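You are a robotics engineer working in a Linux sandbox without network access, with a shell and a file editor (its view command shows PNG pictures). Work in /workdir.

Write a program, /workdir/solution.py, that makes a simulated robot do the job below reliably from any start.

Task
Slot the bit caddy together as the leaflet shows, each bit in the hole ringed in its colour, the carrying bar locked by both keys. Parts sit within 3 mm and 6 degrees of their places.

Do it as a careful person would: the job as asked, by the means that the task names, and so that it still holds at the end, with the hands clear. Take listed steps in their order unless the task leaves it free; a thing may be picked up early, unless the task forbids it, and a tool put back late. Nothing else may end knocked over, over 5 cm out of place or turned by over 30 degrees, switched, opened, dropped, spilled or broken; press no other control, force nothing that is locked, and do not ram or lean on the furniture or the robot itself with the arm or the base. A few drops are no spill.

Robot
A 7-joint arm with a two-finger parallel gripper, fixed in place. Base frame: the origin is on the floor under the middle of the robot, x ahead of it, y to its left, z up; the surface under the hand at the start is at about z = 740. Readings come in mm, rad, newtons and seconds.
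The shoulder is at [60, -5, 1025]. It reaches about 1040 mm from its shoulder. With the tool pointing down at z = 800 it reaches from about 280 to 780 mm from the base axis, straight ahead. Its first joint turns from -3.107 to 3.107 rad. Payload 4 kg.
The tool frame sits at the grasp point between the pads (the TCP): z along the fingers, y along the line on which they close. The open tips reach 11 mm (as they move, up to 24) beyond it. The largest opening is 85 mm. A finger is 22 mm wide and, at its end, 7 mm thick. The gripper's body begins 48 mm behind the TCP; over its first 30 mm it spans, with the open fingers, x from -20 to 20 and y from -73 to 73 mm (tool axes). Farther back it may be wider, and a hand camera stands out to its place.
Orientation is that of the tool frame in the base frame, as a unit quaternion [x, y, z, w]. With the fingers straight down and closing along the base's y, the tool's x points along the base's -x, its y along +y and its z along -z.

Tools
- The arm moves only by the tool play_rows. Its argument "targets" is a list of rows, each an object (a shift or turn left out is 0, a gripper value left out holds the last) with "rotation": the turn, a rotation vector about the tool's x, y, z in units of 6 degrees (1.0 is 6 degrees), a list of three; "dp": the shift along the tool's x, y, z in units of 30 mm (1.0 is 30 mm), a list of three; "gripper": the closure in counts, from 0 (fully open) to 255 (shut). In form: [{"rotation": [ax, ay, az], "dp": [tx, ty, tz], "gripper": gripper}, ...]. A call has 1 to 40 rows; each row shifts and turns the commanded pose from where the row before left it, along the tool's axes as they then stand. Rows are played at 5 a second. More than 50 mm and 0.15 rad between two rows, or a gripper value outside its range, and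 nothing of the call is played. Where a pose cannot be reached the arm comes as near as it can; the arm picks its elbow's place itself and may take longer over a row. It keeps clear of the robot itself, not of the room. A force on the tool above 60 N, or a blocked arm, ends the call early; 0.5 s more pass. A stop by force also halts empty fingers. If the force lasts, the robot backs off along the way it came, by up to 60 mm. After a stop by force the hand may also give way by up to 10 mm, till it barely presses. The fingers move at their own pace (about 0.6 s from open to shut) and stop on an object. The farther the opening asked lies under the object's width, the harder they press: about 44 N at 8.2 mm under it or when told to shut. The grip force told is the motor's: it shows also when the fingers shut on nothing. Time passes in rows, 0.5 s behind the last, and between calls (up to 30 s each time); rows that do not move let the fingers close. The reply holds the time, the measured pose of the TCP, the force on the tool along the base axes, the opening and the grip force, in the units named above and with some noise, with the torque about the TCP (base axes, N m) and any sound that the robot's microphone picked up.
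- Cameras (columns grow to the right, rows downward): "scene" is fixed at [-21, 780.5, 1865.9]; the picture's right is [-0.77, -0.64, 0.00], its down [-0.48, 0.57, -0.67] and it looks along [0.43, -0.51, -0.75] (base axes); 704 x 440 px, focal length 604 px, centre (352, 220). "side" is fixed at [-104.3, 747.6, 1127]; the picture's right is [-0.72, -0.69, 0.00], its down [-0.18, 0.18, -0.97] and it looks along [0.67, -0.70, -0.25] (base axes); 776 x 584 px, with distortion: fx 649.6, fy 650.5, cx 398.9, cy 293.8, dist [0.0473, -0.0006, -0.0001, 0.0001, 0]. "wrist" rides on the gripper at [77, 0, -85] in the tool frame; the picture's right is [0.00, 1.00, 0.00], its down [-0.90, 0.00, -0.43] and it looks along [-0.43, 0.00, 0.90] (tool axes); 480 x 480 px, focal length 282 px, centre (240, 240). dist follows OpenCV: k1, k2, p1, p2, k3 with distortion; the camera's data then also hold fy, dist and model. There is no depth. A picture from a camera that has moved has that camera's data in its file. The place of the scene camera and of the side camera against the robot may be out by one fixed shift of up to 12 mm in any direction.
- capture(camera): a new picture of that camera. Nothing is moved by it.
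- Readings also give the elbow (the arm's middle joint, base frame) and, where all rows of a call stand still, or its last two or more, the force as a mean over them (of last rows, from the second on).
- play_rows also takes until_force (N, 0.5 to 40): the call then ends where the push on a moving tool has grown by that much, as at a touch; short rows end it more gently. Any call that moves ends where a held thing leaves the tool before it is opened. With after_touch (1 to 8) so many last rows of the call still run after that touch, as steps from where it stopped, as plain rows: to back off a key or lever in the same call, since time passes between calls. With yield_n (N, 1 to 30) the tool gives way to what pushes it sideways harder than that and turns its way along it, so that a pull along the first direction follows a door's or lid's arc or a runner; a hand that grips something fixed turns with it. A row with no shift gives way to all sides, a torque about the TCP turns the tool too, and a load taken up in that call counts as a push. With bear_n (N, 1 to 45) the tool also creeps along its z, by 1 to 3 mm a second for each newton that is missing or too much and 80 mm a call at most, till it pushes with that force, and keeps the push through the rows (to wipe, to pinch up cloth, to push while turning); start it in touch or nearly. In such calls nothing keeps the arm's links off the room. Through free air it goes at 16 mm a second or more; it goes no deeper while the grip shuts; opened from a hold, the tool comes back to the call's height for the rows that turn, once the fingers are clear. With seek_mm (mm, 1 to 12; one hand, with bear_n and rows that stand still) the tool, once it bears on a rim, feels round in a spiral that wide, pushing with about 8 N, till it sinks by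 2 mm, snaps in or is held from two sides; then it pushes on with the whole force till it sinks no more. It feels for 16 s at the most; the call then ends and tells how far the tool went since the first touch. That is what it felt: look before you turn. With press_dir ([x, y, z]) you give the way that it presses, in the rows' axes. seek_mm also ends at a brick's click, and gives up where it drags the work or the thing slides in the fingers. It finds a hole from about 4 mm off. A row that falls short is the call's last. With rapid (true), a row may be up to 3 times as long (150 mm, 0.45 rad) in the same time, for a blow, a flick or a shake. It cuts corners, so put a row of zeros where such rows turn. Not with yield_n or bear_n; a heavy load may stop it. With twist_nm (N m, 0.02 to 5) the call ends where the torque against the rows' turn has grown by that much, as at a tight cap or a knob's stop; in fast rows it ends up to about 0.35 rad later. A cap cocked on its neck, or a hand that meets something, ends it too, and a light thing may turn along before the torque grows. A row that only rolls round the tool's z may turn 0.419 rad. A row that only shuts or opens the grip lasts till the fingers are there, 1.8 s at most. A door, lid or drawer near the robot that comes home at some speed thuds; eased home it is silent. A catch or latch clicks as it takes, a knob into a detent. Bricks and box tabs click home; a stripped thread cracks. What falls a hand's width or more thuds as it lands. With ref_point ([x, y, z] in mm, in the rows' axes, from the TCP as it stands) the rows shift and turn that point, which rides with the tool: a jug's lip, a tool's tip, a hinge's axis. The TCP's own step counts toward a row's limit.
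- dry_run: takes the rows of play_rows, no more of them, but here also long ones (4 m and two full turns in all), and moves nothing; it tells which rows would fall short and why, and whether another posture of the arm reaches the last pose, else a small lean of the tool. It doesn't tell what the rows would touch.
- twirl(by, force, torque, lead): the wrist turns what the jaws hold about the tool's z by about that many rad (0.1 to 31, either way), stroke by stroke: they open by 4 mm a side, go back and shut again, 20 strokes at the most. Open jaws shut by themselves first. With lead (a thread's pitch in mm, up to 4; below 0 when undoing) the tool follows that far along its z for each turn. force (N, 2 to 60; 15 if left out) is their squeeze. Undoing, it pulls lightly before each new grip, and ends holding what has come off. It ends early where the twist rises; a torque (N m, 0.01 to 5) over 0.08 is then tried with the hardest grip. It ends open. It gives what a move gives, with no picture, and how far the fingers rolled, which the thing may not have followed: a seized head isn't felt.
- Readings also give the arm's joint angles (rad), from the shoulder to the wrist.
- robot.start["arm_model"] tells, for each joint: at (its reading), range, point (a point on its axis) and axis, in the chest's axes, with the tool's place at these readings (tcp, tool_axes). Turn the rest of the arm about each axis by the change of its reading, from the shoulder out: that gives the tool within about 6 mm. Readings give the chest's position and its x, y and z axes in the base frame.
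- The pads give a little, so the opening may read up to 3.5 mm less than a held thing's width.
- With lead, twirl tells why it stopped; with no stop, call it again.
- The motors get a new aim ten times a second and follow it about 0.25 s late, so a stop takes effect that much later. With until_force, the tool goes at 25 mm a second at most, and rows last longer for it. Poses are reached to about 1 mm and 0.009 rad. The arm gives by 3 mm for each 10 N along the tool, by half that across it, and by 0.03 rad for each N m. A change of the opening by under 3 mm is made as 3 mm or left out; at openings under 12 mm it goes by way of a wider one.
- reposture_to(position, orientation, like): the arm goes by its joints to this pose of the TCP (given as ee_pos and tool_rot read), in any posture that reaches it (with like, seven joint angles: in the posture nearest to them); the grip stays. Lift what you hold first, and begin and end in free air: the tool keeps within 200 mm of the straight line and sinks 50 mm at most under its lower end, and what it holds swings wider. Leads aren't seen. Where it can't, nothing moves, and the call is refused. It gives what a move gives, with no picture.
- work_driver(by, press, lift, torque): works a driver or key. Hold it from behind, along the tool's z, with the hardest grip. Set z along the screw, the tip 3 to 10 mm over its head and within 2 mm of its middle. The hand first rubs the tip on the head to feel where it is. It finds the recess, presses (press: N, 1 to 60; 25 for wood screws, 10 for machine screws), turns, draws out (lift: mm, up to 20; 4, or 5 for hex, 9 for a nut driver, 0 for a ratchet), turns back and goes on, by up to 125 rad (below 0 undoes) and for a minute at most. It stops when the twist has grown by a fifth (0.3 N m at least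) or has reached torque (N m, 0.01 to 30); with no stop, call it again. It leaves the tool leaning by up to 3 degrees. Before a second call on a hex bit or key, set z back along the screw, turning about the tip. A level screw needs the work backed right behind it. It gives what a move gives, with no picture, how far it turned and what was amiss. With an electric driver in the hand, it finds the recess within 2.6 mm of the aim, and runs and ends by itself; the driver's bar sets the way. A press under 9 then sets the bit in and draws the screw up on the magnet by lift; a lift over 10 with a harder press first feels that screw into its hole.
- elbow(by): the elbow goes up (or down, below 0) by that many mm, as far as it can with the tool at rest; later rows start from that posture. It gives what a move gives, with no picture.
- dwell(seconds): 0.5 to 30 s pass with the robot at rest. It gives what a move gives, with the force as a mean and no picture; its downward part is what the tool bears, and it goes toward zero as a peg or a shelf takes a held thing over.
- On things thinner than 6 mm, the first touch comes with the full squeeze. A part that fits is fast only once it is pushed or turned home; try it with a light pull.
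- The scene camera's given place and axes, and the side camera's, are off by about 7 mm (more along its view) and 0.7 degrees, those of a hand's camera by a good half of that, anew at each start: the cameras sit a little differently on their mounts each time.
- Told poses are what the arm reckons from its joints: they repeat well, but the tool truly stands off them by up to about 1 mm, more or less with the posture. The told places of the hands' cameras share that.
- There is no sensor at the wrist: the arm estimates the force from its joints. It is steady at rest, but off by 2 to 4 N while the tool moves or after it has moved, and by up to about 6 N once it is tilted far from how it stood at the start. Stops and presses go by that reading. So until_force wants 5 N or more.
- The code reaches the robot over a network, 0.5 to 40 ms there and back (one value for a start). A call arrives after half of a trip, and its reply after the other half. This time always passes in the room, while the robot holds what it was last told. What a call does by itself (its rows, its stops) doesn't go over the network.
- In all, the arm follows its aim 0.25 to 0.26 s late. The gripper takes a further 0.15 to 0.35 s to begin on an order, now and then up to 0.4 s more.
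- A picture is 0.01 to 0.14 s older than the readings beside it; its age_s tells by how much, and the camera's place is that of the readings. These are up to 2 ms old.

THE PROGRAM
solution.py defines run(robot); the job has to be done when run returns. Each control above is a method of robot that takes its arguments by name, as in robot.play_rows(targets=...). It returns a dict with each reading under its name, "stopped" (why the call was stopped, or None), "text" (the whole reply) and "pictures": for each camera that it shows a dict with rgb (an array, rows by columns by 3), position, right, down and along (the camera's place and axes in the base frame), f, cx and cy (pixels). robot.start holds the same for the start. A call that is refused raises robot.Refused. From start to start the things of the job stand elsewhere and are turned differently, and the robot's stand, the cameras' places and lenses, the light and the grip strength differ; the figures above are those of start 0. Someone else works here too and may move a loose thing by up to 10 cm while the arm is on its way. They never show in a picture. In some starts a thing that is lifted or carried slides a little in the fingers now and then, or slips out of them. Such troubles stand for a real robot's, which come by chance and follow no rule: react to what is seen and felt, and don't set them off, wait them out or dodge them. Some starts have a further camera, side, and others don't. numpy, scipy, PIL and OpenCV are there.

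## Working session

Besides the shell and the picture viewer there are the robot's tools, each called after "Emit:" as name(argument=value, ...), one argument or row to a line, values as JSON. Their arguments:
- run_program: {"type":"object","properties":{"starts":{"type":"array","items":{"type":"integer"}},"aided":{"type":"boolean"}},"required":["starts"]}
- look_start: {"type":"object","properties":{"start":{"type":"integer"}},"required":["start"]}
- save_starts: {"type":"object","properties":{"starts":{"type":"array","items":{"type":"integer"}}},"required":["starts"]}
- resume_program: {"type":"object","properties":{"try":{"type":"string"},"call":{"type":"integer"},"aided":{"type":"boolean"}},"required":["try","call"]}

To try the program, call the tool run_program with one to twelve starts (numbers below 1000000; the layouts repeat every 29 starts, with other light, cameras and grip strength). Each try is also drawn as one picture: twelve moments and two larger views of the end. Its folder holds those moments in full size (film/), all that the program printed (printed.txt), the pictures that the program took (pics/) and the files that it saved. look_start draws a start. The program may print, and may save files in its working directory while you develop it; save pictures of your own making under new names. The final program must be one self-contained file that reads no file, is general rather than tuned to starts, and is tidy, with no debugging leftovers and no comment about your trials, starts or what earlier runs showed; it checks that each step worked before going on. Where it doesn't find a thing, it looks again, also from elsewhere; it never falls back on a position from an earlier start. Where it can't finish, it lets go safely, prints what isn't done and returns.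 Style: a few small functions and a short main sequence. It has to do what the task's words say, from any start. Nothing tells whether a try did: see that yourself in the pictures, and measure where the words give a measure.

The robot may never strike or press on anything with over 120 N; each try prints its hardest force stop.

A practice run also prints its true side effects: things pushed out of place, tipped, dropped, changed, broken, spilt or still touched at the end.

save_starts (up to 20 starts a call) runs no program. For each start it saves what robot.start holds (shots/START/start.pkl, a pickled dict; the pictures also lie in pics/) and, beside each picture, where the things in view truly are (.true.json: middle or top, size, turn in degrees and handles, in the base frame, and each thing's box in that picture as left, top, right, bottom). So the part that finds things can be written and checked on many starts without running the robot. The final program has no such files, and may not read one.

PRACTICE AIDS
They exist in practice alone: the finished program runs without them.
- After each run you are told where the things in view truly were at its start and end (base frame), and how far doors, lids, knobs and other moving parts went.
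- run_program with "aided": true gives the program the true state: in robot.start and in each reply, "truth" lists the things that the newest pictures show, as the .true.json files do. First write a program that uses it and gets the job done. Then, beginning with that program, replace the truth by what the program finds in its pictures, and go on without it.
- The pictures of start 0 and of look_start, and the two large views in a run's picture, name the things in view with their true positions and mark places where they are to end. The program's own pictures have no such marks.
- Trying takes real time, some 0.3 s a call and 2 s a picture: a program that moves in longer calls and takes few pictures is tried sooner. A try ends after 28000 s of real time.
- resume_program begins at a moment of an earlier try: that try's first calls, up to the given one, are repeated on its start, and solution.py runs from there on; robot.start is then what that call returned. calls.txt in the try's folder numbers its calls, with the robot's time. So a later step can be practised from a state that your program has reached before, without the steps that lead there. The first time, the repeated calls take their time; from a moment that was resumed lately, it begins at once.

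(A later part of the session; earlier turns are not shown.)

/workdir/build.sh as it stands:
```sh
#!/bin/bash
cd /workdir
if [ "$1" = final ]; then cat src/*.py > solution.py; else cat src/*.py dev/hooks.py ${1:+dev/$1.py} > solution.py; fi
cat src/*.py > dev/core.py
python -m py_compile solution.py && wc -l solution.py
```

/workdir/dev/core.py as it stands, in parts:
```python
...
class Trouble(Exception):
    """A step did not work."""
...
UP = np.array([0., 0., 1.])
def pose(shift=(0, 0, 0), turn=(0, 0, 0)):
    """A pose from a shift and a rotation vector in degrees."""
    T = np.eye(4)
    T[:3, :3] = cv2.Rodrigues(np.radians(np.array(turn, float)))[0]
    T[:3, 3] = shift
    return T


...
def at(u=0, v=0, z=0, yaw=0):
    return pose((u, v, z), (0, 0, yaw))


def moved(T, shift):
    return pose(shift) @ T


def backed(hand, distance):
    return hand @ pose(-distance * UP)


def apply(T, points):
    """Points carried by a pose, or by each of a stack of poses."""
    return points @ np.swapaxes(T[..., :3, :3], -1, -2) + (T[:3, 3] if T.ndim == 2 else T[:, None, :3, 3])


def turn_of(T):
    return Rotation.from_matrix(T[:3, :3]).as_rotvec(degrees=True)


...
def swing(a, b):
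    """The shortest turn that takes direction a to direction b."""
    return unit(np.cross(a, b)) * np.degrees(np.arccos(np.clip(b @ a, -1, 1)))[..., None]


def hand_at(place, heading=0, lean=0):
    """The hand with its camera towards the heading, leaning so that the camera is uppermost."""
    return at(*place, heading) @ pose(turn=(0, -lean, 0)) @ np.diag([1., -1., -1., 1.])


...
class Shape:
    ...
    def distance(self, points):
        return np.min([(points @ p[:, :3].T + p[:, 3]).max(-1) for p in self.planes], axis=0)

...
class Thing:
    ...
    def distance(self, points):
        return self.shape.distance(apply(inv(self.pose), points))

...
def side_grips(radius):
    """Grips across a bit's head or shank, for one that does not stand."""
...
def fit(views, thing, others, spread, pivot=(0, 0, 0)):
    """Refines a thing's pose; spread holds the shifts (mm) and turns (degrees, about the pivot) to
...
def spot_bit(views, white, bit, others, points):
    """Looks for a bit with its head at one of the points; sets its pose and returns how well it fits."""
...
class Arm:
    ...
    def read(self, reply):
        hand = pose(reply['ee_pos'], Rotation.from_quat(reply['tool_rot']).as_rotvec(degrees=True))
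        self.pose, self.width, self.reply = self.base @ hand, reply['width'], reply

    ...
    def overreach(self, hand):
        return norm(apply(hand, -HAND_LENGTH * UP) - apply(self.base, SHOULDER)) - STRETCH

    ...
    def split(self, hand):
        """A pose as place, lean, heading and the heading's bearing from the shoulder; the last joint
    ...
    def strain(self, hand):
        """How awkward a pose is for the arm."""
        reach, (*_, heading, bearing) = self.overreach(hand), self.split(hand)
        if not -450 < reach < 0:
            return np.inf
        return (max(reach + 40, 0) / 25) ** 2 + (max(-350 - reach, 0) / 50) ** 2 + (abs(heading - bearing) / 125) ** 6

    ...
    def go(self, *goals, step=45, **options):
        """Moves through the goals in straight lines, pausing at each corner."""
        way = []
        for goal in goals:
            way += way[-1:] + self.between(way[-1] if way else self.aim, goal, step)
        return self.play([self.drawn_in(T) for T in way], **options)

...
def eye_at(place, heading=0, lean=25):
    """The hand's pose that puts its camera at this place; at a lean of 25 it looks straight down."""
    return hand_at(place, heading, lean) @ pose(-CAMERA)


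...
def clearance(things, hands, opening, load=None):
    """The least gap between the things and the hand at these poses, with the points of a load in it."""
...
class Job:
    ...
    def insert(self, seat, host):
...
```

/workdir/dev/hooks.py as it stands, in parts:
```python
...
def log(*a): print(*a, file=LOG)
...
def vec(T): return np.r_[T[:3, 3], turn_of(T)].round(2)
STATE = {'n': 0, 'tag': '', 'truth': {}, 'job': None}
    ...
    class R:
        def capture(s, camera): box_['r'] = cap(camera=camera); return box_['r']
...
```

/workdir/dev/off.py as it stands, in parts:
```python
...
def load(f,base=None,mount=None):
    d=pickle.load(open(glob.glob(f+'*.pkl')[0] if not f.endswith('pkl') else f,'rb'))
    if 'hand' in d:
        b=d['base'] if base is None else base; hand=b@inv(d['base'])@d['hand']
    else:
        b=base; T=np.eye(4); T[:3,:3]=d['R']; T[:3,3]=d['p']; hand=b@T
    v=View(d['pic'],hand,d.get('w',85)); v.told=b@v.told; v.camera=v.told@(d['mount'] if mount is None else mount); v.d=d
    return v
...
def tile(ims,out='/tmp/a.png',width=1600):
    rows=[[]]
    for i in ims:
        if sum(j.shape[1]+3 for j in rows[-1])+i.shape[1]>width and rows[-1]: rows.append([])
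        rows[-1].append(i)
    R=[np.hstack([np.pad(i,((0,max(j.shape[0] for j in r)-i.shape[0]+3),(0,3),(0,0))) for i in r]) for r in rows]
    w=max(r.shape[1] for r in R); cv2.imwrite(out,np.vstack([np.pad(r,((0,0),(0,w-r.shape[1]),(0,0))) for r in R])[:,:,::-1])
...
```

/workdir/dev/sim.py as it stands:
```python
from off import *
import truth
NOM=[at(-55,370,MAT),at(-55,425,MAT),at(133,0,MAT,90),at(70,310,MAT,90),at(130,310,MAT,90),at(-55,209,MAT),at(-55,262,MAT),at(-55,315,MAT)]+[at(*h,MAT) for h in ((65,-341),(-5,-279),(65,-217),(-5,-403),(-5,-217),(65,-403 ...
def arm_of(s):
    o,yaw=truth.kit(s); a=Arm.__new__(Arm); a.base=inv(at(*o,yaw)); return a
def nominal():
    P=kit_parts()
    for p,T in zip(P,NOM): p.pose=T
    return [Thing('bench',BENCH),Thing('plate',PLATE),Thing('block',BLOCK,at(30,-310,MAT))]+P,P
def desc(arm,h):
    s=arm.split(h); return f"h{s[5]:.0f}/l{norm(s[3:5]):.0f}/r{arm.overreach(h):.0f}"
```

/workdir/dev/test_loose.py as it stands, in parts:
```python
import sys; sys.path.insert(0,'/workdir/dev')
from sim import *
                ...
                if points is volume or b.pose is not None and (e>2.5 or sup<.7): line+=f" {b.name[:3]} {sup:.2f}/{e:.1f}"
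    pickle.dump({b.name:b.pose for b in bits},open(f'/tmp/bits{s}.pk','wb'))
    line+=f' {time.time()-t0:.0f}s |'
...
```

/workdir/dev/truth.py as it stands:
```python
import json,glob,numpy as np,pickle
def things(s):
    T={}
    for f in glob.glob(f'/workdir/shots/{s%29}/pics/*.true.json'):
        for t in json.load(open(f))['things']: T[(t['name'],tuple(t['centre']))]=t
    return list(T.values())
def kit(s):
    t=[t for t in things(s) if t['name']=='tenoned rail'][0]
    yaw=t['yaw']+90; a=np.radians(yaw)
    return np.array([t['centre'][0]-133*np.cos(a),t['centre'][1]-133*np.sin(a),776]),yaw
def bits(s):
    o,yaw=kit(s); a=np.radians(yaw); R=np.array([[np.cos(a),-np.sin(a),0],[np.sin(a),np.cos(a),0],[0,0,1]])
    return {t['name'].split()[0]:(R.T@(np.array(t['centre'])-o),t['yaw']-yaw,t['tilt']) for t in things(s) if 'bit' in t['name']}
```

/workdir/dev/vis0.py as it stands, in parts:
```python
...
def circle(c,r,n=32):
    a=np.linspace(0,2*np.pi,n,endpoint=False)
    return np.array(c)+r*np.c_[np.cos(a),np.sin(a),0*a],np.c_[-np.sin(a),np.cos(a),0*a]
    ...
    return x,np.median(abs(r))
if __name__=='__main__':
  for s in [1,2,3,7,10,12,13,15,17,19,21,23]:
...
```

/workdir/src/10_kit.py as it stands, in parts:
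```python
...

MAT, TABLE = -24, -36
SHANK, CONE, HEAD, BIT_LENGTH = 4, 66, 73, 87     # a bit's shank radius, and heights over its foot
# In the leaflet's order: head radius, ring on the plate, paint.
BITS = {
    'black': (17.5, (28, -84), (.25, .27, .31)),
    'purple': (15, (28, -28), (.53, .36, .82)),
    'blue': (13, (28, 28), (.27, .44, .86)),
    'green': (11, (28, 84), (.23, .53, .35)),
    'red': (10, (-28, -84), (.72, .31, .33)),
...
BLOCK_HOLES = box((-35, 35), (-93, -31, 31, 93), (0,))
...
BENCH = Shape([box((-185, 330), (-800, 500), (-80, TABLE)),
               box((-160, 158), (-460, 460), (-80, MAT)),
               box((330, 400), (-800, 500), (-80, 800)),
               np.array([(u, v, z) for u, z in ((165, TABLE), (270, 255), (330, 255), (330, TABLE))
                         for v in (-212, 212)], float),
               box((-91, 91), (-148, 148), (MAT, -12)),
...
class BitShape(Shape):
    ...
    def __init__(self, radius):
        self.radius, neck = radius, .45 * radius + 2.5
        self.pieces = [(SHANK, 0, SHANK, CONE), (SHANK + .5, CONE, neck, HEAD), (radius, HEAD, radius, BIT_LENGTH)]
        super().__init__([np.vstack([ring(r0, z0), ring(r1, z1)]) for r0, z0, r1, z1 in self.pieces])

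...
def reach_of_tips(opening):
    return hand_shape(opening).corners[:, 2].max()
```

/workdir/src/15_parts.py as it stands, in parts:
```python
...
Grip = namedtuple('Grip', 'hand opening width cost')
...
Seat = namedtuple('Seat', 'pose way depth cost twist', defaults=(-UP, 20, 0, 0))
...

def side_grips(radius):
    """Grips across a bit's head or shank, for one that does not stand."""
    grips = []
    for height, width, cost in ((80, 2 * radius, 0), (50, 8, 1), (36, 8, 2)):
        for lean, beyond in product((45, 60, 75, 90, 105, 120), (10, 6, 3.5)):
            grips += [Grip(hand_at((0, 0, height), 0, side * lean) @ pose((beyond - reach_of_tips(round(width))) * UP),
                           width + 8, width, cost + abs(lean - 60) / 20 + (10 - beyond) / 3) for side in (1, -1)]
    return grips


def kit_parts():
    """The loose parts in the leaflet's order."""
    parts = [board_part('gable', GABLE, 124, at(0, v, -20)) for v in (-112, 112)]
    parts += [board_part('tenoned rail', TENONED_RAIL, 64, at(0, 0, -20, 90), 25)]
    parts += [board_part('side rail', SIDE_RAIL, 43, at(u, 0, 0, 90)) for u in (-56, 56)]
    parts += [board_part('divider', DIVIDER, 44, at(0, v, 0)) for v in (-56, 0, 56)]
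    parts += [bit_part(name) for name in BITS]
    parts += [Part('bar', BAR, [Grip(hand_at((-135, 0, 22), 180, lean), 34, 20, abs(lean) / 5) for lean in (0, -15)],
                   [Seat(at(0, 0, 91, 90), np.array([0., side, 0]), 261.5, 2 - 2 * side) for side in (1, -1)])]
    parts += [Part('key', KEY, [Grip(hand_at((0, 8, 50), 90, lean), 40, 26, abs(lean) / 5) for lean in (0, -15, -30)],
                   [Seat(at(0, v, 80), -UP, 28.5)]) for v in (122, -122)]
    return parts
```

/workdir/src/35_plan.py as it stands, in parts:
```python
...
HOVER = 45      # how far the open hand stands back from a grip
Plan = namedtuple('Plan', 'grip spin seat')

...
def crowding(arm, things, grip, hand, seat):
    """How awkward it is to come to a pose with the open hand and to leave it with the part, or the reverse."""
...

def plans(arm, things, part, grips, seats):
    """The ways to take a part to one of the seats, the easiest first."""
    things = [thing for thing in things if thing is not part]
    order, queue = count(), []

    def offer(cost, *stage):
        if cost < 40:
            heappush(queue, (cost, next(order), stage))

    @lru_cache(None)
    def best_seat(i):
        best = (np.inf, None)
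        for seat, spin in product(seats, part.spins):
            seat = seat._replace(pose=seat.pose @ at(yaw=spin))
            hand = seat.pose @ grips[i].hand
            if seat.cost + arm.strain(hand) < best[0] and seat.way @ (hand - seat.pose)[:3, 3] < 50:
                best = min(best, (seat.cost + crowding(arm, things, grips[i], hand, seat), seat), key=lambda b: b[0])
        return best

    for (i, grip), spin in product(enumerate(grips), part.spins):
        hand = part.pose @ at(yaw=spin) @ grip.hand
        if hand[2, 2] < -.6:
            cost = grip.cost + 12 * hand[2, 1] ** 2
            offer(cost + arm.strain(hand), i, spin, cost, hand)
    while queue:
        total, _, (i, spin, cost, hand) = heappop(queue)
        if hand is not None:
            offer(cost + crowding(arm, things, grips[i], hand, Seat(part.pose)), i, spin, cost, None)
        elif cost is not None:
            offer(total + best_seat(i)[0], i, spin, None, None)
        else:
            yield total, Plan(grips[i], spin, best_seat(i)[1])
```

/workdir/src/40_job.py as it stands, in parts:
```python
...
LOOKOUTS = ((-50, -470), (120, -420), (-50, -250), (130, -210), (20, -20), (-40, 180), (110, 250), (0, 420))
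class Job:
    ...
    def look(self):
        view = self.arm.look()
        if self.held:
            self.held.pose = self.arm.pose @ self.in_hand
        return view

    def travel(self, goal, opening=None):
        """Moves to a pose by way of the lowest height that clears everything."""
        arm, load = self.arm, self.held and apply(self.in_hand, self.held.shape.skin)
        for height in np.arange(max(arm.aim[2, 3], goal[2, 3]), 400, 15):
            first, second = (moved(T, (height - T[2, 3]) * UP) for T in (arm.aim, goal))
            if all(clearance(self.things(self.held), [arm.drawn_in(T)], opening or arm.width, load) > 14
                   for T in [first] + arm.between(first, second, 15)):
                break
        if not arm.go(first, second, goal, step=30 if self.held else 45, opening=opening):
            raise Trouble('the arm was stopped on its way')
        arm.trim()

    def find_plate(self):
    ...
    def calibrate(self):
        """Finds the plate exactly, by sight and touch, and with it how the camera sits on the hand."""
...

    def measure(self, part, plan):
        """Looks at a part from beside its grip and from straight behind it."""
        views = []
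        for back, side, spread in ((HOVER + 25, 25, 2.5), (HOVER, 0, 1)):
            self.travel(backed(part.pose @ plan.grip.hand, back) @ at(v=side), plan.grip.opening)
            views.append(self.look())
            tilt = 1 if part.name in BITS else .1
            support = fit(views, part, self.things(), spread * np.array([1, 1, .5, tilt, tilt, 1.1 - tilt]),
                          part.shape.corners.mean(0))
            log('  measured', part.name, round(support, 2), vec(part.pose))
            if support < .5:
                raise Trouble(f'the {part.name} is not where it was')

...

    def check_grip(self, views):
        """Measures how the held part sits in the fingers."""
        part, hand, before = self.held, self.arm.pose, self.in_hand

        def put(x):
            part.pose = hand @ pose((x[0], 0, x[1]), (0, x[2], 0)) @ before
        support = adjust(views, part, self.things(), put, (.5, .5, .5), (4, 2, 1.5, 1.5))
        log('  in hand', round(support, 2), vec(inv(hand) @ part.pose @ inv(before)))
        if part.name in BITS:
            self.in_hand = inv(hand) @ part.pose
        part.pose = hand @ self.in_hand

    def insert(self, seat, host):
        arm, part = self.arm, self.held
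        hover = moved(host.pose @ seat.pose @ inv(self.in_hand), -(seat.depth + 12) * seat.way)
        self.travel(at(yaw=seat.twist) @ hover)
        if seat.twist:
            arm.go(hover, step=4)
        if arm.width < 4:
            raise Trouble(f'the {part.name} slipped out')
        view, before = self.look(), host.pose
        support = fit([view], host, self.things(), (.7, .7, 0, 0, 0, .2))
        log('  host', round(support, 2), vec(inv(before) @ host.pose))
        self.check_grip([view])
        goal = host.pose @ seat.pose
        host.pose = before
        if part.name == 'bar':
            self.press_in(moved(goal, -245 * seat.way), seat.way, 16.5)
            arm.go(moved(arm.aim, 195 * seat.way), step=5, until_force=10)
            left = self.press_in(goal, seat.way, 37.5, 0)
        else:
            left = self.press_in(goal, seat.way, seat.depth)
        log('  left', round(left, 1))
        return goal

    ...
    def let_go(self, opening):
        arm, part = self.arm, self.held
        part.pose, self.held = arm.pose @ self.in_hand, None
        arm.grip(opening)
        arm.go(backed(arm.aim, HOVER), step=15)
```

```bash
cd /workdir && export OMP_NUM_THREADS=1 && cat > dev/diag.py <<'E'
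import sys; sys.path.insert(0,'/workdir/dev')
from sim import *
def scene(s):
    W,P=nominal(); B=pickle.load(open(f'/tmp/bits{s}.pk','rb'))
    for b in P[8:16]:
        if B[b.name] is not None and B[b.name][2,2]<.9 and b.name!='yellow': b.pose=B[b.name]
    return W,P,arm_of(s)
def topview(W,extra=(),k=2):
    im=np.full((460*k,420*k,3),255,np.uint8); f=lambda p:np.c_[(-p[:,1]-120)*k,(260-p[:,0])*k].astype(np.int32)
    for t in W[1:]:
        col=tuple(int(255*min(c,1)**1.5) for c in BITS[t.name][2]) if t.name in BITS else (190,170,140)
        C=apply(t.pose,t.shape.corners)
        for piece in (C.reshape(3,-1,3) if t.name in BITS else [C]): cv2.fillConvexPoly(im,cv2.convexHull(f(piece)),col)
    for p in extra:
        for x,y in f(p): cv2.circle(im,(int(x),int(y)),0,(255,0,255),-1)
    return im
if __name__=='__main__':
  ims=[]
  for s,n in [a.split(':') for a in sys.argv[1:]]:
    s=int(s); W,P,arm=scene(s); b=[p for p in P if p.name[:3]==n and p.name in BITS][0]; O=[t for t in W if t is not b]; R=[]
    for g in side_grips(b.shape.radius):
        for spin in b.spins:
            h=b.pose@at(yaw=spin)@g.hand
            if h[2,2]<-.6:
                gap=min(clearance(O,[h],g.width),clearance(O,[h,backed(h,20),backed(h,45)],g.opening))
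                R.append((round(gap,1),g.width,round(g.hand[2,3]),round(np.degrees(np.arccos(-g.hand[2,2]))*np.sign(g.hand[2,0])),round(np.degrees(np.arcsin(h[2,1]))),round(arm.overreach(h)),round(arm.strain(h),1)))
    R.sort(key=lambda r:-r[0]+(r[-1]>10)*5); print(s,n,b.pose[:3,2].round(2),str(R[:4]).replace('np.float64','').replace(', ',' '))
    im=topview(W,k=1); cv2.putText(im,str(s),(5,20),0,.6,(0,0,0)); ims.append(im[:420])
  tile(ims,width=1700)
E
rm -f /tmp/a.png; python dev/diag.py 2:gre 3:bla 3:gre 7:bla 7:gre 12:bla 12:gre 13:bla 13:blu 13:gre 15:pur 17:pur 17:gre 19:pur 19:gre 21:blu 21:gre 23:blu; python - <<'E'
import cv2; im=cv2.imread('/tmp/a.png'); cv2.imwrite('/tmp/a.png',cv2.resize(im,None,fx=.7,fy=.7,interpolation=cv2.INTER_AREA))
E
```

```text
2 gre [ 0.72 -0.68  0.12] [((2.2) 8 36 90 1 -114 (0.0)) ((2.2) 8 36 -90 -1 -114 (7.7)) ((2.0) 8 41 75 1 -28 (0.2)) ((2.0) 8 41 -75 -1 -28 (8.0))]
3 bla [0.71 0.69 0.12] [((6.1) 35.0 85 75 -11 116 inf) ((5.9) 35.0 85 -75 11 116 inf) ((3.9) 35.0 80 90 -11 89 inf) ((3.9) 35.0 80 -90 11 89 inf)]
3 gre [0.04 0.99 0.13] [((-3.3) 8 50 90 13 -147 (1.0)) ((-3.3) 8 50 -90 -13 -147 (0.0)) ((-3.3) 8 36 90 13 -138 (1.1)) ((-3.3) 8 36 -90 -13 -138 (0.0))]
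7 bla [ 0.76 -0.65  0.1 ] [((3.3) 35.0 75 105 16 -51 (0.0)) ((3.3) 35.0 75 -105 -16 -51 (7.8)) ((1.3) 35.0 70 120 16 -127 (0.0)) ((1.1) 35.0 76 105 16 -50 (0.0))]
7 gre [-0.99 -0.07  0.09] [((-0.0) 22 95 45 5 -107 (1.0)) ((-0.0) 22 95 -45 -5 -107 (0.0)) ((-0.4) 22 90 60 -10 -147 (0.8)) ((-0.4) 22 90 -60 10 -147 (0.0))]
12 bla [0.96 0.   0.26] [((12.4) 35.0 75 105 2 -9 (1.5)) ((12.4) 35.0 75 -105 -2 -9 (4.7)) ((10.7) 35.0 70 120 2 -64 (0.0)) ((10.3) 35.0 76 105 2 -8 (1.6))]
12 gre [-0.95  0.18  0.27] [((-1.0) 8 55 75 2 -50 (3.4)) ((-1.0) 8 55 -75 -2 -50 (0.0)) ((-3.1) 8 55 75 2 -50 (3.4)) ((-3.1) 8 55 -75 -2 -50 (0.0))]
13 bla [ 0.52 -0.85  0.05] [((7.3) 35.0 80 90 15 155 inf) ((7.3) 35.0 80 -90 -15 155 inf) ((4.8) 35.0 80 90 15 154 inf) ((4.8) 35.0 80 -90 -15 154 inf)]
13 blu [0.24 0.96 0.12] [((-0.1) 26 75 105 2 -26 (0.5)) ((-0.1) 26 75 -105 -2 -26 (0.4)) ((-0.4) 8 55 -75 -16 -128 (0.1)) ((-0.8) 8 55 75 16 -128 (0.2))]
13 gre [0.8  0.42 0.43] [((5.5) 8 46 60 37 -204 (0.0)) ((5.5) 8 46 -60 -37 -204 (1.4)) ((4.0) 8 41 75 24 -209 (0.0)) ((4.0) 8 41 -75 -24 -209 (0.8))]
15 pur [0.84 0.4  0.36] [((1.4) 8 31 105 11 -298 (0.0)) ((1.4) 8 31 -105 -11 -298 (1.1)) ((1.0) 8 31 105 24 -366 (0.1)) ((1.0) 8 31 -105 -24 -366 (1.3))]
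17 pur [-0.06  0.98  0.18] [((-2.6) 30 80 90 35 -236 (1.1)) ((-2.6) 30 80 -90 -35 -236 (0.0)) ((-3.1) 30 85 75 35 -301 (0.8)) ((-3.1) 30 85 -75 -35 -301 (0.0))]
17 gre [-0.2   0.97  0.16] [((-0.9) 8 41 75 -3 -25 (3.3)) ((-0.9) 8 41 -75 3 -25 (0.4)) ((-2.9) 8 41 75 12 -69 (2.6)) ((-2.9) 8 41 -75 -12 -69 (0.0))]
19 pur [-0.1   0.98  0.18] [((-2.5) 30 80 90 38 -302 (1.0)) ((-2.5) 30 80 -90 -38 -302 (0.0)) ((-2.9) 30 85 -75 -38 -368 (0.1)) ((-3.0) 8 55 75 38 -345 (0.8))]
19 gre [0.13 0.8  0.58] [((5.6) 8 46 60 4 -17 (1.6)) ((5.6) 8 46 -60 -4 -17 (0.9)) ((4.9) 8 51 45 4 -59 (0.7)) ((4.9) 8 51 -45 -4 -59 (0.0))]
21 blu [ 0.9  -0.24 -0.36] [((4.4) 26 70 120 -13 -117 (0.0)) ((4.1) 26 75 -105 13 -32 (6.4)) ((3.8) 26 70 -120 13 -117 (5.9)) ((2.7) 26 75 -105 13 -32 (6.3))]
21 gre [-0.48  0.87  0.15] [((-0.3) 8 41 75 -1 -92 (4.1)) ((-0.3) 8 41 -75 1 -92 (0.0)) ((-0.6) 8 36 90 -1 -13 (5.3)) ((-0.6) 8 36 -90 1 -13 (1.2))]
23 blu [ 0.28 -0.96 -0.  ] [((0.9) 8 26 -120 -20 -78 (1.7)) ((0.4) 8 26 120 20 -78 (0.0)) ((0.2) 8 31 -105 -20 -29 (1.7)) ((-0.2) 8 31 105 20 -29 (0.2))]
```

View /tmp/a.png

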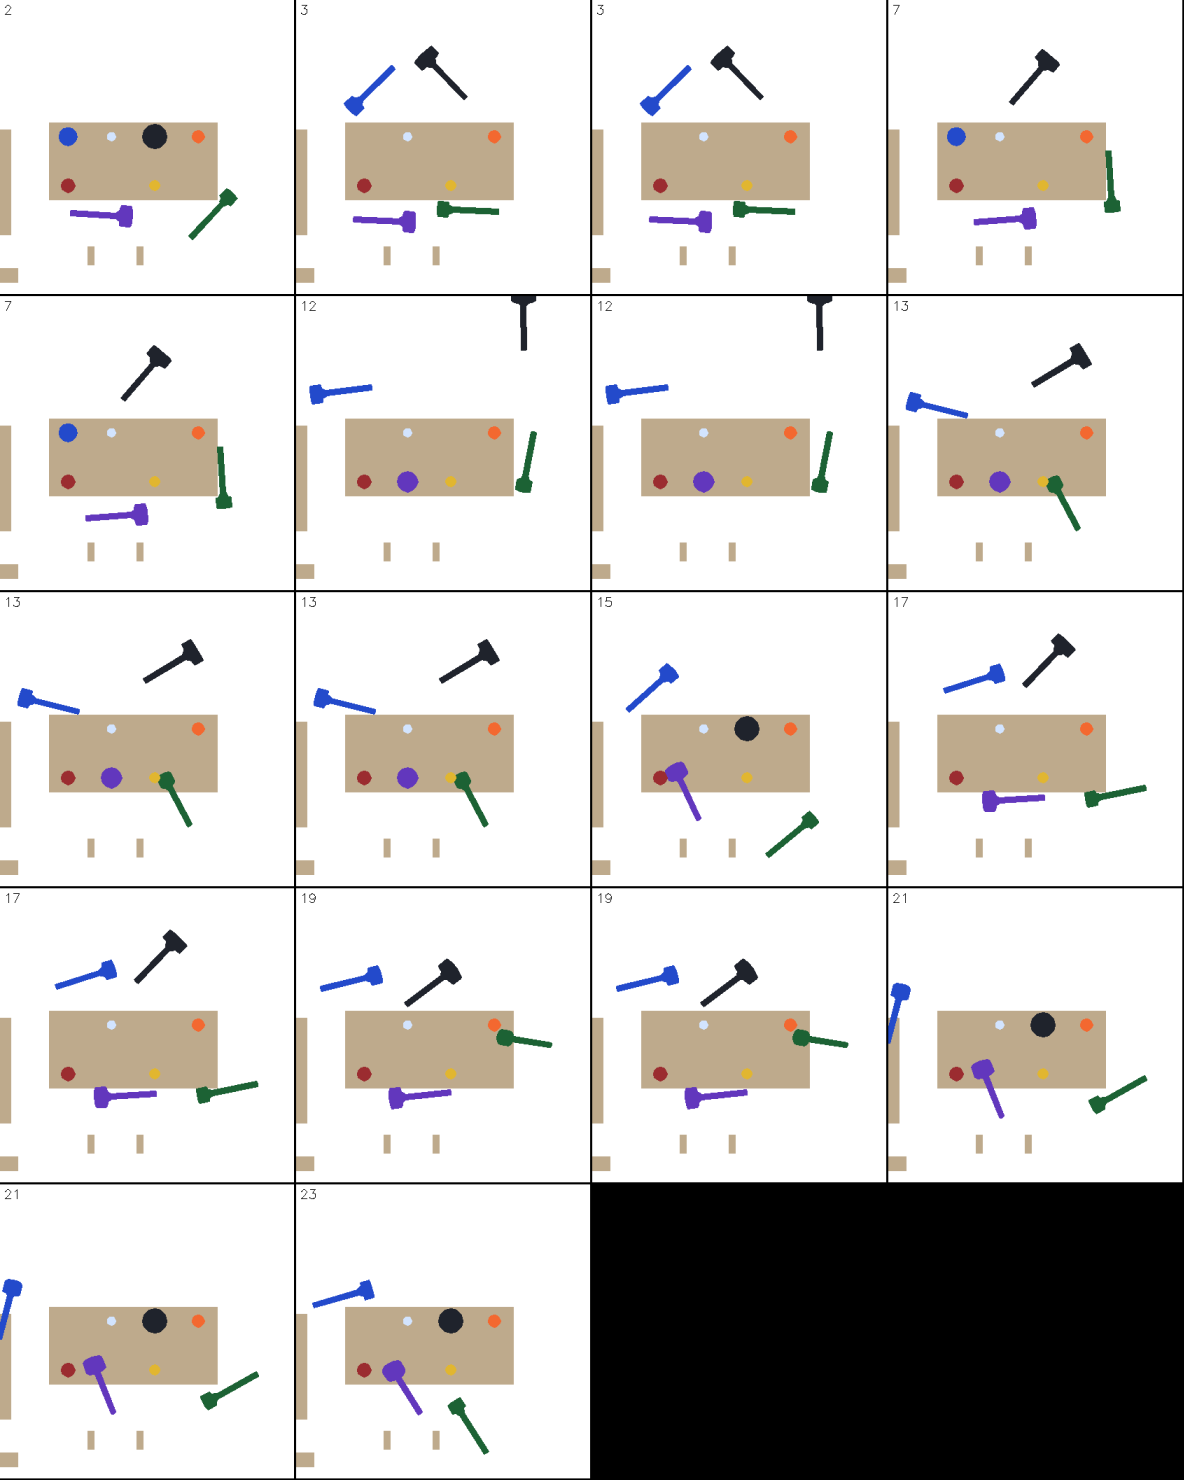

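```bash
cd /workdir && export OMP_NUM_THREADS=1 && python - <<'E'
p='src/15_parts.py'; s=open(p).read()
a=s.index("def side_grips"); b=s.index("def kit_parts")
s=s[:a]+'''def side_grips(bit):
    """Grips on a bit that does not stand: across its head or shank, or on the rim of its head's two faces."""
    radius, grips = bit.shape.radius, []
    for height, width, cost in ((80, 2 * radius, 0), (52, 8, 1), (38, 8, 1.5), (20, 8, 3)):
        for lean, side, beyond in product(range(45, 136, 15), (1, -1), (10, 6, 3.5)):
            hand = backed(hand_at((0, 0, height), 0, side * lean), reach_of_tips(round(width)) - beyond)
            grips.append(Grip(hand, width + 8, width, cost + abs(lean - 60) / 30 + (10 - beyond) / 3))
    for heading, offset in product((90, -90), (0, 5, -5)):
        hand = hand_at((0, offset, bit.shape.neck + .6 + reach_of_tips(14)), heading)
        grips.append(Grip(pose(80 * UP, (0, 90, 0)) @ hand, 22, 14, 7))
    return grips


'''+s[b:]
open(p,'w').write(s)
p='src/10_kit.py'; s=open(p).read()
s=s.replace("self.radius, neck = radius, .45 * radius + 2.5","self.radius, self.neck = radius, .45 * radius + 2.5").replace("CONE, neck, HEAD), (radius","CONE, self.neck, HEAD),\n                       (radius")
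open(p,'w').write(s)
p='src/35_plan.py'; s=open(p).read()
s=s.replace("""            if seat.cost + arm.strain(hand) < best[0] and seat.way @ (hand - seat.pose)[:3, 3] < 50:
                best = min(best, (seat.cost + crowding(arm, things, grips[i], hand, seat), seat), key=lambda b: b[0])
""","""            cost = seat.cost + tilt_cost(hand)
            if cost + arm.strain(hand) < best[0] and seat.way @ (hand - seat.pose)[:3, 3] < 50:
                best = min(best, (cost + crowding(arm, things, grips[i], hand, seat), seat), key=lambda b: b[0])
""")
s=s.replace("cost = grip.cost + 12 * hand[2, 1] ** 2","cost = grip.cost + tilt_cost(hand)")
s=s.replace("def plans(","""def tilt_cost(hand):
    return 12 * hand[2, 1] ** 2 + (1 + hand[2, 2]) ** 2 if hand[2, 2] < -.2 else np.inf


def lying_seats(arm, things, bit):
    \"\"\"Free places on the mat to lay a bit down on, turned so that it is easy to stand up from there.\"\"\"
    things, radius = [thing for thing in things if thing is not bit], bit.shape.radius
    lying = pose((0, 0, radius), (0, 90 - np.degrees((radius - SHANK) / HEAD), 0)) @ pose(-HEAD * UP)
    grip, seats = Grip(hand_at((0, 0, 80), 0, 60) @ pose(-14 * UP), 2 * radius + 30, 2 * radius, 0), []
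    for u, v, yaw in product(range(-120, 121, 40), range(-420, -139, 40), range(0, 360, 45)):
        place = at(u, v, MAT, yaw) @ lying
        body = apply(place, bit.shape.skin)
        room = min((160 - abs(body[:, 0])).min(), (460 - abs(body[:, 1])).min(),
                   *(thing.distance(body + 10 * UP * (thing.name == 'bench')).min() + 15 * (thing.name == 'bench') for thing in things))
        if room > 10:
            cost = 6 + 60 / room + crowding(arm, things, grip, place @ grip.hand, Seat(place))
            seats.append(Seat(place, -UP, 0, cost))
    return sorted(seats, key=lambda seat: seat.cost)[:4]


def plans(""")
open(p,'w').write(s)
E
./build.sh t2
cat > dev/test_plan.py <<'E'
import sys; sys.path.insert(0,'/workdir/dev')
from diag import *
def handle(s,W,P,arm):
    block=W[2]; bits=P[8:16]; line=f'{s}:'; t0=time.time()
    for it in range(10):
        loose=[b for b in bits if b.pose[2,2]<.9]
        if not loose: break
        free=[h for h in BLOCK_HOLES if all(o.pose[2,2]<.9 or norm((o.pose[:3,3]-apply(block.pose,h))[:2])>10 for o in bits)]
        holes=[Seat(block.pose@pose(h),-UP,24) for h in free]; R=[]
        for b in loose:
            r=next(plans(arm,W,b,side_grips(b),holes),(99,None))
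            if r[0]>9: r=min(r,next(plans(arm,W,b,side_grips(b),lying_seats(arm,W,b)),(99,None)),key=lambda r:r[0])
            R.append((*r,b))
        c,pl,b=min(R,key=lambda r:r[0])
        if pl is None: line+=' NONE '+str([b.name for b in loose]); break
        g=pl.grip.hand; line+=f" {b.name[:3]} c{c:.0f} w{pl.grip.width:.0f} a{np.degrees(np.arccos(-g[2,2]))*np.sign(g[2,0]):.0f}"+(f" LAY{pl.seat.pose[:2,3].round()}" if pl.seat.depth==0 else '')+';'; b.pose=pl.seat.pose
    print(line,f'{time.time()-t0:.0f}s',flush=True)
if __name__=='__main__':
    for s in map(int,sys.argv[1:]): handle(s,*scene(s))
E
python dev/test_plan.py 1 2 3 7 10 12 > /tmp/o1 2>&1 & python dev/test_plan.py 13 15 17 19 21 23 > /tmp/o2 2>&1; wait; cat /tmp/o1 /tmp/o2
```

```text
1036 solution.py
1: gre c4 w22 a-60; pur c4 w30 a-45; bla c9 w8 a75; NONE ['blue'] 18s
2: pur c5 w8 a60; NONE ['green'] 9s
3: pur c5 w8 a75; blu c6 w8 a-60; bla c18 w14 a-90 LAY[ 120. -252.]; bla c1 w35 a60; NONE ['green'] 39s
7: pur c5 w8 a75; bla c16 w35 a105 LAY[ -69. -369.]; bla c1 w35 a60; NONE ['green'] 20s
10: gre c5 w22 a-75; 1s
12: blu c4 w26 a-75; bla c12 w35 a120 LAY[-120. -348.]; bla c1 w35 a60; NONE ['green'] 24s
13: gre c9 w8 a60; NONE ['black', 'blue'] 17s
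15: gre c5 w22 a75; pur c13 w8 a75; NONE ['blue'] 39s
17: bla c18 w35 a120 LAY[ -69. -369.]; bla c1 w35 a60; pur c19 w14 a-90 LAY[ -80. -252.]; pur c2 w30 a-60; NONE ['blue', 'green'] 57s
19: blu c3 w26 a75; bla c7 w8 a75; gre c8 w8 a60; pur c19 w14 a-90 LAY[ 120. -252.]; pur c2 w30 a60; 31s
21: pur c8 w30 a75; NONE ['blue', 'green'] 22s
23: pur c2 w30 a75; gre c4 w22 a75; NONE ['blue'] 19s
```

```bash
cd /workdir && export OMP_NUM_THREADS=1 && python - <<'E'
p='src/35_plan.py'; s=open(p).read()
a=s.index("def lying_seats"); b=s.index("def plans(")
s=s[:a]+'''def lying_seats(arm, things, bit):
    """Free places on the mat to lay a bit down on, turned so that it is easy to stand up from there."""
    things, radius = [thing for thing in things if thing is not bit], bit.shape.radius
    lying = pose((0, 0, radius), (0, 90 - np.degrees((radius - SHANK) / HEAD), 0)) @ pose(-HEAD * UP)
    grip, seats = Grip(backed(hand_at((0, 0, 80), 0, 60), 21), 2 * radius + 24, 2 * radius, 0), []
    for u, v, yaw in product(range(-135, 136, 15), range(-430, -169, 20), range(0, 360, 30)):
        place = at(u, v, MAT, yaw) @ lying
        body = apply(place, bit.shape.corners)
        room = min(*(MAT_SIZE - abs(body[:, :2]).max(0)), *(t.distance(body + 20 * UP * (t.shape is BENCH)).min() for t in things))
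        if room > 12:
            seats.append(Seat(place, -UP, 0, 5 + 60 / room + arm.strain(place @ grip.hand)))
    seats = [seat._replace(cost=seat.cost + crowding(arm, things, grip, seat.pose @ grip.hand, seat))
             for seat in sorted(seats, key=lambda seat: seat.cost)[:150]]
    return sorted(seats, key=lambda seat: seat.cost)[:5]


'''+s[b:]
open(p,'w').write(s)
p='src/10_kit.py'; s=open(p).read()
s=s.replace("MAT, TABLE = -24, -36\n","MAT, TABLE, MAT_SIZE = -24, -36, np.array([158, 460])\n")
open(p,'w').write(s)
E
./build.sh t2
cat > /tmp/c.py <<'E'
import sys; sys.path.insert(0,'/workdir/dev')
from diag import *
W,P,arm=scene(15); b=P[10]; t0=time.time()
S=lying_seats(arm,W,b); print(time.time()-t0,[(round(s.cost,1),s.pose[:3,3].round(),s.pose[:3,2].round(1)) for s in S])
print(next(plans(arm,W,b,side_grips(b),S),None))
print([round(reach_of_tips(w),1) for w in (0,8,14,22,35,50,85)])
E
python /tmp/c.py | cut -c1-400 | head -5
```

```text
1036 solution.py
2.7603063583374023 [(np.float64(9.4), array([-138., -406.,  -20.]), array([0.9, 0.5, 0.1])), (np.float64(9.5), array([ -57., -374.,  -20.]), array([-0.9, -0.5,  0.1])), (np.float64(10.0), array([ 120., -242.,  -20.]), array([0. , 1. , 0.1])), (np.float64(10.1), array([-141., -273.,  -20.]), array([0.5, 0.9, 0.1])), (np.float64(10.2), array([-141., -253.,  -20.]), array([0.5, 0.9, 0.1]))]
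(np.float64(12.986220352551998), Plan(grip=Grip(hand=array([[  0.        ,   0.        ,   1.        , -18.03472626],
       [  0.        ,  -1.        ,   0.        ,   0.        ],
       [  1.        ,   0.        ,  -0.        ,  80.        ],
       [  0.        ,   0.        ,   0.        ,   1.        ]]), opening=34, width=26, cost=2.333333333333333), spin=315, seat=Seat(pose=array([[   0.10649998,   -0.5       ,    0.85945201, -137.7399966 ],
```

```bash
cd /workdir && export OMP_NUM_THREADS=1 && cat > dev/test_plan2.py <<'E'
import sys; sys.path.insert(0,'/workdir/dev')
from test_plan import *
import os
def tscene(s):
    W,P=nominal(); T=truth.bits(s); B=pickle.load(open(f'/tmp/bits{s}.pk','rb')) if os.path.exists(f'/tmp/bits{s}.pk') else None; rng=np.random.default_rng(s)
    for b in P[8:16]:
        c,y,t=T[b.name]; r=b.shape.radius
        if t<10: b.pose=at(c[0],c[1],c[2]-43.5); continue
        C=[]
        for g in(1,-1):
            a=np.array([g*np.sin(np.radians(y))*np.sin(np.radians(t)),-g*np.cos(np.radians(y))*np.sin(np.radians(t)),np.cos(np.radians(t))])
            if B and (t<72 or t>100): a=B[b.name][:3,2]
            b.pose=pose(c,swing(UP,a))@pose(-43.5*UP); sk=apply(b.pose,b.shape.skin)
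            if abs(W[0].distance(sk).min())<2: b.pose=moved(b.pose,-W[0].distance(sk).min()*UP)
            pen=min(o.distance(apply(b.pose,b.shape.skin)).min() for o in W[:3])
            C.append(((a@B[b.name][:3,2] if B else min(pen,-1)+.1*rng.random()),b.pose))
        b.pose=max(C,key=lambda x:x[0])[1]
    return W,P,arm_of(s)
if __name__=='__main__':
    for s in map(int,sys.argv[1:]): handle(s,*tscene(s))
E
python dev/test_plan2.py $(seq 0 2 28) > /tmp/o1 2>&1 & python dev/test_plan2.py $(seq 1 2 27) > /tmp/o2 2>&1; wait; cat /tmp/o1 /tmp/o2 | sort -n
```

```text
Still running in the background as job /tmp/bash_jobs.1000/61ef0a92eddf (pid 2981).
```

```bash
cat /tmp/bash_jobs.1000/61ef0a92eddf/stdout | sed 's/  */ /g'
```

```text
0: blu c7 w26 a-75; gre c17 w14 a-90 LAY[ -54. -347.]; gre c3 w22 a60; 15s
1: pur c4 w30 a-45; gre c4 w22 a-60; bla c6 w8 a75; blu c16 w14 a-90 LAY[ -54. -327.]; blu c3 w26 a60; 29s
2: pur c5 w8 a60; gre c17 w14 a-90 LAY[ -54. -327.]; gre c3 w22 a60; 17s
3: pur c4 w8 a75; blu c7 w8 a-60; bla c17 w14 a-90 LAY[ 120. -242.]; bla c1 w35 a60; gre c19 w14 a-90 LAY[ -54. -347.]; gre c4 w22 a60; 69s
4: gre c4 w22 a75; blu c6 w26 a75; 4s
5: gre c4 w22 a75; blu c4 w26 a75; bla c13 w8 a90 LAY[ -54. -328.]; bla c1 w35 a60; 30s
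6: gre c13 w22 a90 LAY[ -54. -347.]; gre c3 w22 a75; 11s
7: pur c5 w8 a75; gre c8 w22 a-45; bla c14 w35 a105 LAY[ -54. -308.]; bla c1 w35 a60; 23s
8: gre c3 w22 a75; blu c14 w8 a90 LAY[ -54. -327.]; blu c2 w26 a60; 21s
9: pur c6 w8 a75; blu c14 w8 a90 LAY[ -54. -327.]; blu c2 w26 a60; bla c14 w8 a75 LAY[ -54. -348.]; bla c1 w35 a60; 54s
10: gre c4 w22 a-75; 1s
11: pur c3 w30 a-60; gre c17 w14 a-90 LAY[ -54. -347.]; gre c3 w22 a60; 18s
12: blu c6 w8 a75; bla c14 w35 a120 LAY[ -69. -328.]; bla c1 w35 a60; gre c17 w14 a-90 LAY[ -54. -347.]; gre c4 w22 a60; 48s
13: blu c8 w8 a75; gre c8 w8 a60; NONE ['black'] 28s
14: bla c2 w35 a60; blu c5 w26 a75; gre c15 w22 a-90 LAY[ -54. -307.]; gre c4 w22 a60; 27s
15: gre c6 w22 a75; blu c12 w26 a90 LAY[ -54. -347.]; blu c2 w26 a60; pur c17 w8 a75 LAY[ -54. -327.]; pur c2 w30 a60; 83s
16: blu c2 w26 a-75; bla c12 w35 a105 LAY[ -54. -328.]; bla c1 w35 a60; gre c17 w14 a-90 LAY[ -54. -347.]; gre c4 w22 a60; 53s
17: blu c14 w26 a105 LAY[ -57. -374.]; blu c3 w26 a60; gre c17 w14 a-90 LAY[-138. -406.]; gre c3 w22 a75; bla c17 w14 a-90 LAY[ -69. -328.]; bla c1 w35 a60; pur c18 w14 a-90 LAY[ -54. -327.]; pur c2 w30 a60; 120s
18: gre c4 w22 a75; blu c10 w8 a60; 14s
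19: blu c3 w26 a75; gre c7 w8 a-60; bla c11 w35 a90 LAY[ -54. -348.]; bla c1 w35 a60; pur c18 w14 a-90 LAY[ -54. -347.]; pur c2 w30 a60; 69s
20: pur c4 w8 a75; bla c5 w8 a60; gre c12 w8 a75; blu c15 w8 a-90 LAY[ -54. -327.]; blu c3 w26 a60; 51s
21: pur c7 w30 a75; gre c13 w22 a75; blu c21 w8 a105 LAY[ -69. -347.]; blu c2 w26 a60; 49s
22: blu c5 w26 a75; gre c12 w22 a90 LAY[ -54. -347.]; gre c3 w22 a60; bla c12 w35 a105 LAY[ -54. -328.]; bla c1 w35 a60; 80s
23: pur c2 w30 a75; gre c4 w22 a75; blu c17 w14 a-90 LAY[ -57. -374.]; blu c3 w26 a60; 36s
24: blu c4 w26 a-60; pur c13 w8 a-75 LAY[ -54. -347.]; pur c2 w30 a60; gre c16 w14 a-90 LAY[ -54. -347.]; gre c4 w22 a60; 51s
25: pur c3 w30 a75; blu c4 w26 a75; gre c7 w22 a75; bla c16 w8 a-75 LAY[ -58. -374.]; bla c1 w35 a60; 18s
26: gre c4 w22 a-60; pur c7 w8 a75; blu c16 w8 a-75 LAY[ -54. -347.]; blu c2 w26 a60; 23s
27: blu c5 w8 a-60; bla c12 w35 a105 LAY[ -69. -328.]; bla c1 w35 a60; gre c14 w22 a-90 LAY[ -54. -307.]; gre c4 w22 a60; 44s
28: gre c3 w22 a75; pur c6 w8 a-60; bla c12 w35 a105 LAY[ -54. -328.]; bla c1 w35 a60; blu c17 w14 a-90 LAY[ -54. -347.]; blu c3 w26 a60; 72s
```

```bash
cd /workdir && export OMP_NUM_THREADS=1 && python - <<'E'
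p='src/35_plan.py'; s=open(p).read()
s=s.replace("seat.cost)[:5]","seat.cost)[:16]")
s=s.replace("""def plans(arm, things, part, grips, seats):
    \"\"\"The ways to take a part to one of the seats, the easiest first.\"\"\"""","""def best_plan(arm, things, part, grips, seats):
    \"\"\"The easiest way to take a part to one of the seats.\"\"\"""")
s=s.replace("            yield total, Plan(grips[i], spin, best_seat(i)[1])","            return Plan(total, grips[i], spin, best_seat(i)[1])\n    return Plan(np.inf, None, None, None)")
s=s.replace("namedtuple('Plan', 'grip spin seat')","namedtuple('Plan', 'cost grip spin seat')")
open(p,'w').write(s)
p='src/40_job.py'; s=open(p).read()
a=s.index("    def measure("); b=s.index("    def check_grip")
s=s[:a]+'''    def measure(self, part, views, scale):
        tilt = 1 if part.name in BITS else .1
        spread = scale * np.array([1, 1, .3 + .7 * tilt, tilt, tilt, 1 - tilt])
        support = fit(views, part, self.things(), spread, part.shape.corners.mean(0))
        log('  measured', part.name, round(support, 2), vec(part.pose))
        if support < .45:
            raise Trouble(f'the {part.name} is not where it was')

    def pick(self, part, planner):
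        """Looks at a part from both sides of its grip and from behind it, and takes it."""
        arm, views, plan = self.arm, [], planner()
        for side in (25, -25):
            for back in range(HOVER + 20, 200, 20):
                hand = backed(part.pose @ at(yaw=plan.spin) @ plan.grip.hand, back) @ at(v=side)
                if clearance(self.things(), [hand, hand @ at(v=-2 * side)], plan.grip.opening) > 12:
                    break
            self.travel(hand, plan.grip.opening)
            views.append(self.look())
        self.measure(part, views, 2)
        plan = planner()
        part.pose = part.pose @ at(yaw=plan.spin)
        self.travel(backed(part.pose @ plan.grip.hand, HOVER), plan.grip.opening)
        self.measure(part, views + [self.look()], .7)
        hand = part.pose @ plan.grip.hand
        if not arm.go(backed(hand, 30), hand, step=5, until_force=8):
            raise Trouble(f'the fingers met something at the {part.name}')
        arm.grip(0)
        if abs(arm.width - plan.grip.width + 1) > 3:
            raise Trouble(f'the fingers missed the {part.name}')
        miss = inv(arm.pose) @ hand
        self.held, self.in_hand = part, pose(miss[:3, 3] * (1, 0, 1), turn_of(miss) * (0, 1, 0)) @ inv(plan.grip.hand)
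        arm.go(moved(arm.aim, 32 * UP), step=8)
        return plan

'''+s[b:]
s=s.replace("""        if part.name == 'bar':
""","""        if not seat.depth:
            arm.go(moved(goal, -2 * UP) @ inv(self.in_hand), step=1.5, until_force=5); left = 0
        elif part.name == 'bar':
""")
s=s.replace("opening or arm.width, load) > 14","arm.width if opening is None else opening, load) > 10")
open(p,'w').write(s)
E
cat > dev/t2.py <<'E'

NOM=[at(-55,370,MAT),at(-55,425,MAT),at(133,0,MAT,90),at(70,310,MAT,90),at(130,310,MAT,90),at(-55,209,MAT),at(-55,262,MAT),at(-55,315,MAT)]+[None]*8+[at(-133,0,-14,90),at(-105,-250,MAT),at(-105,-320,MAT)]
TR={}
def true_bit(job,b,views):
    L=[t for t in STATE['last'] if t['name'].startswith(b.name)] or TR.get(b.name)
    if not L: return
    t=L[0]; c=apply(job.arm.base,np.array(t['centre'],float)); b.pose=at(*(c-43.5*UP))
    if t['tilt']>10:
        s=spot_bit(views,job.white,b,job.things(),c+np.mgrid[-48:49:3,-48:49:3,-24:30:3].reshape(3,-1).T)
        log('spot',b.name,round(s,2),(apply(b.pose,43.5*UP)-c).round(1),b.pose[:3,2].round(2))
def attempt(job, part, grips, seats, host):
    arm = job.arm; STATE['tag'] = part.name.split()[0]; log('=====', part.name)
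    def planner():
        plan = best_plan(arm, job.things(), part, grips, [s._replace(pose=host.pose @ s.pose) for s in seats])
        if part.name in BITS and part.pose[2, 2] < .9 and plan.cost > 9:
            plan = min(plan, best_plan(arm, job.things(), part, grips, lying_seats(arm, job.things(), part)), key=lambda p: p.cost)
        if not plan.grip: raise Trouble('no plan')
        log('  plan', round(plan.cost, 1), 'w', plan.grip.width, vec(plan.grip.hand)[:3], plan.grip.hand[:3, 2].round(2), 'src', arm.split(part.pose @ at(yaw=plan.spin) @ plan.grip.hand).round(), 'dst', arm.split(plan.seat.pose @ plan.grip.hand).round(), plan.seat.depth)
        return plan
    try:
        plan = job.pick(part, planner)
        job.check_grip([job.look()])
        goal = job.insert(plan.seat._replace(pose=inv(host.pose) @ plan.seat.pose), host)
    except Trouble as e:
        log('TROUBLE', part.name, e); print('TROUBLE', part.name, e); job.look(); arm.robot.capture(camera='scene')
        if job.held and arm.width > 4:
            arm.go(moved(arm.aim, 30 * UP)); job.travel(hand_at((-100, 440, 60))); job.let_go(60); part.pose = None; return
        if job.held: part.pose = None
        job.held = None; arm.grip(arm.width + 8 if arm.opening == 0 else arm.opening); arm.go(backed(arm.aim, 50), step=15); job.look()
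        return
    job.let_go(plan.grip.opening); part.pose = goal
    s = fit([job.look()], part, job.things(), (1, 1, 1, .3, .3, .3)); log('  done', round(s, 2), vec(inv(goal) @ part.pose))
    if part.name != 'bar': part.pose = goal
    return True
def run(robot):
    job = Job(robot); arm = job.arm; STATE['tag'] = 'cal'
    job.find_plate(); log('support', job.calibrate(), vec(inv(arm.base)), vec(arm.mount))
    STATE['tag'] = 'survey'; views = []
    for place in LOOKOUTS:
        job.travel(eye_at((*place, 290)), 0); views.append(job.look())
        for t in STATE['last']: TR[t['name'].split()[0]] = [t]
    job.block.pose = at(30, -310, MAT); log('block', fit(views, job.block, job.things(), (2, 2, .3, 0, 0, 1)), vec(job.block.pose))
    for p, T in zip(job.parts, NOM): p.pose = T
    bits = job.parts[8:16]
    for b in bits: true_bit(job, b, views)
    try:
        for b in sorted(bits, key=lambda b: -b.pose[2, 2]):
            for k in range(3):
                if b.pose is not None and b.pose[2, 2] < .9:
                    free = [h for h in BLOCK_HOLES if all(o.pose is None or o.pose[2, 2] < .9 or norm((o.pose[:3, 3] - apply(job.block.pose, h))[:2]) > 10 for o in bits)]
                    if not attempt(job, b, side_grips(b), [Seat(pose(h), -UP, 24) for h in free], job.block) and k: break
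        for p in job.parts:
            if p.pose is None or p.pose[2, 2] < .9: continue
            if not attempt(job, p, p.grips, p.seats, job.plate) and p.pose is not None:
                L = [t for t in STATE['last'] if p.name.split()[-1] in t['name']]
                C = [(apply(arm.base, np.array(t['centre'], float)), t) for t in L]
                C = [(c, t) for c, t in C if all(o is p or o.pose is None or o.name != p.name or norm((o.pose[:3, 3] - c)[:2]) > 10 for o in job.parts) and t['tilt'] < 10]
                if C:
                    c, t = min(C, key=lambda x: norm(x[0] - p.pose[:3, 3])); p.pose = at(c[0], c[1], p.pose[2, 3], t['yaw'] + turn_of(arm.base)[2]); log('retry at', vec(p.pose))
                    attempt(job, p, p.grips, p.seats, job.plate)
    except Exception: log(traceback.format_exc()); print('crash')
E
./build.sh t2; sed -i 's/next(plans(\(.*\)),(99,None)),key/best_plan(\1),key/; s/r=next(plans(\(.*holes\)),(99,None))/r=best_plan(\1)/; s/R.append((\*r,b))/R.append((r[0],r if r.grip else None,b))/' dev/test_plan.py; python dev/test_plan2.py 13
```

```text
1059 solution.py
13: blu c8 w8 a75; gre c8 w8 a60; NONE ['black'] 25s
```

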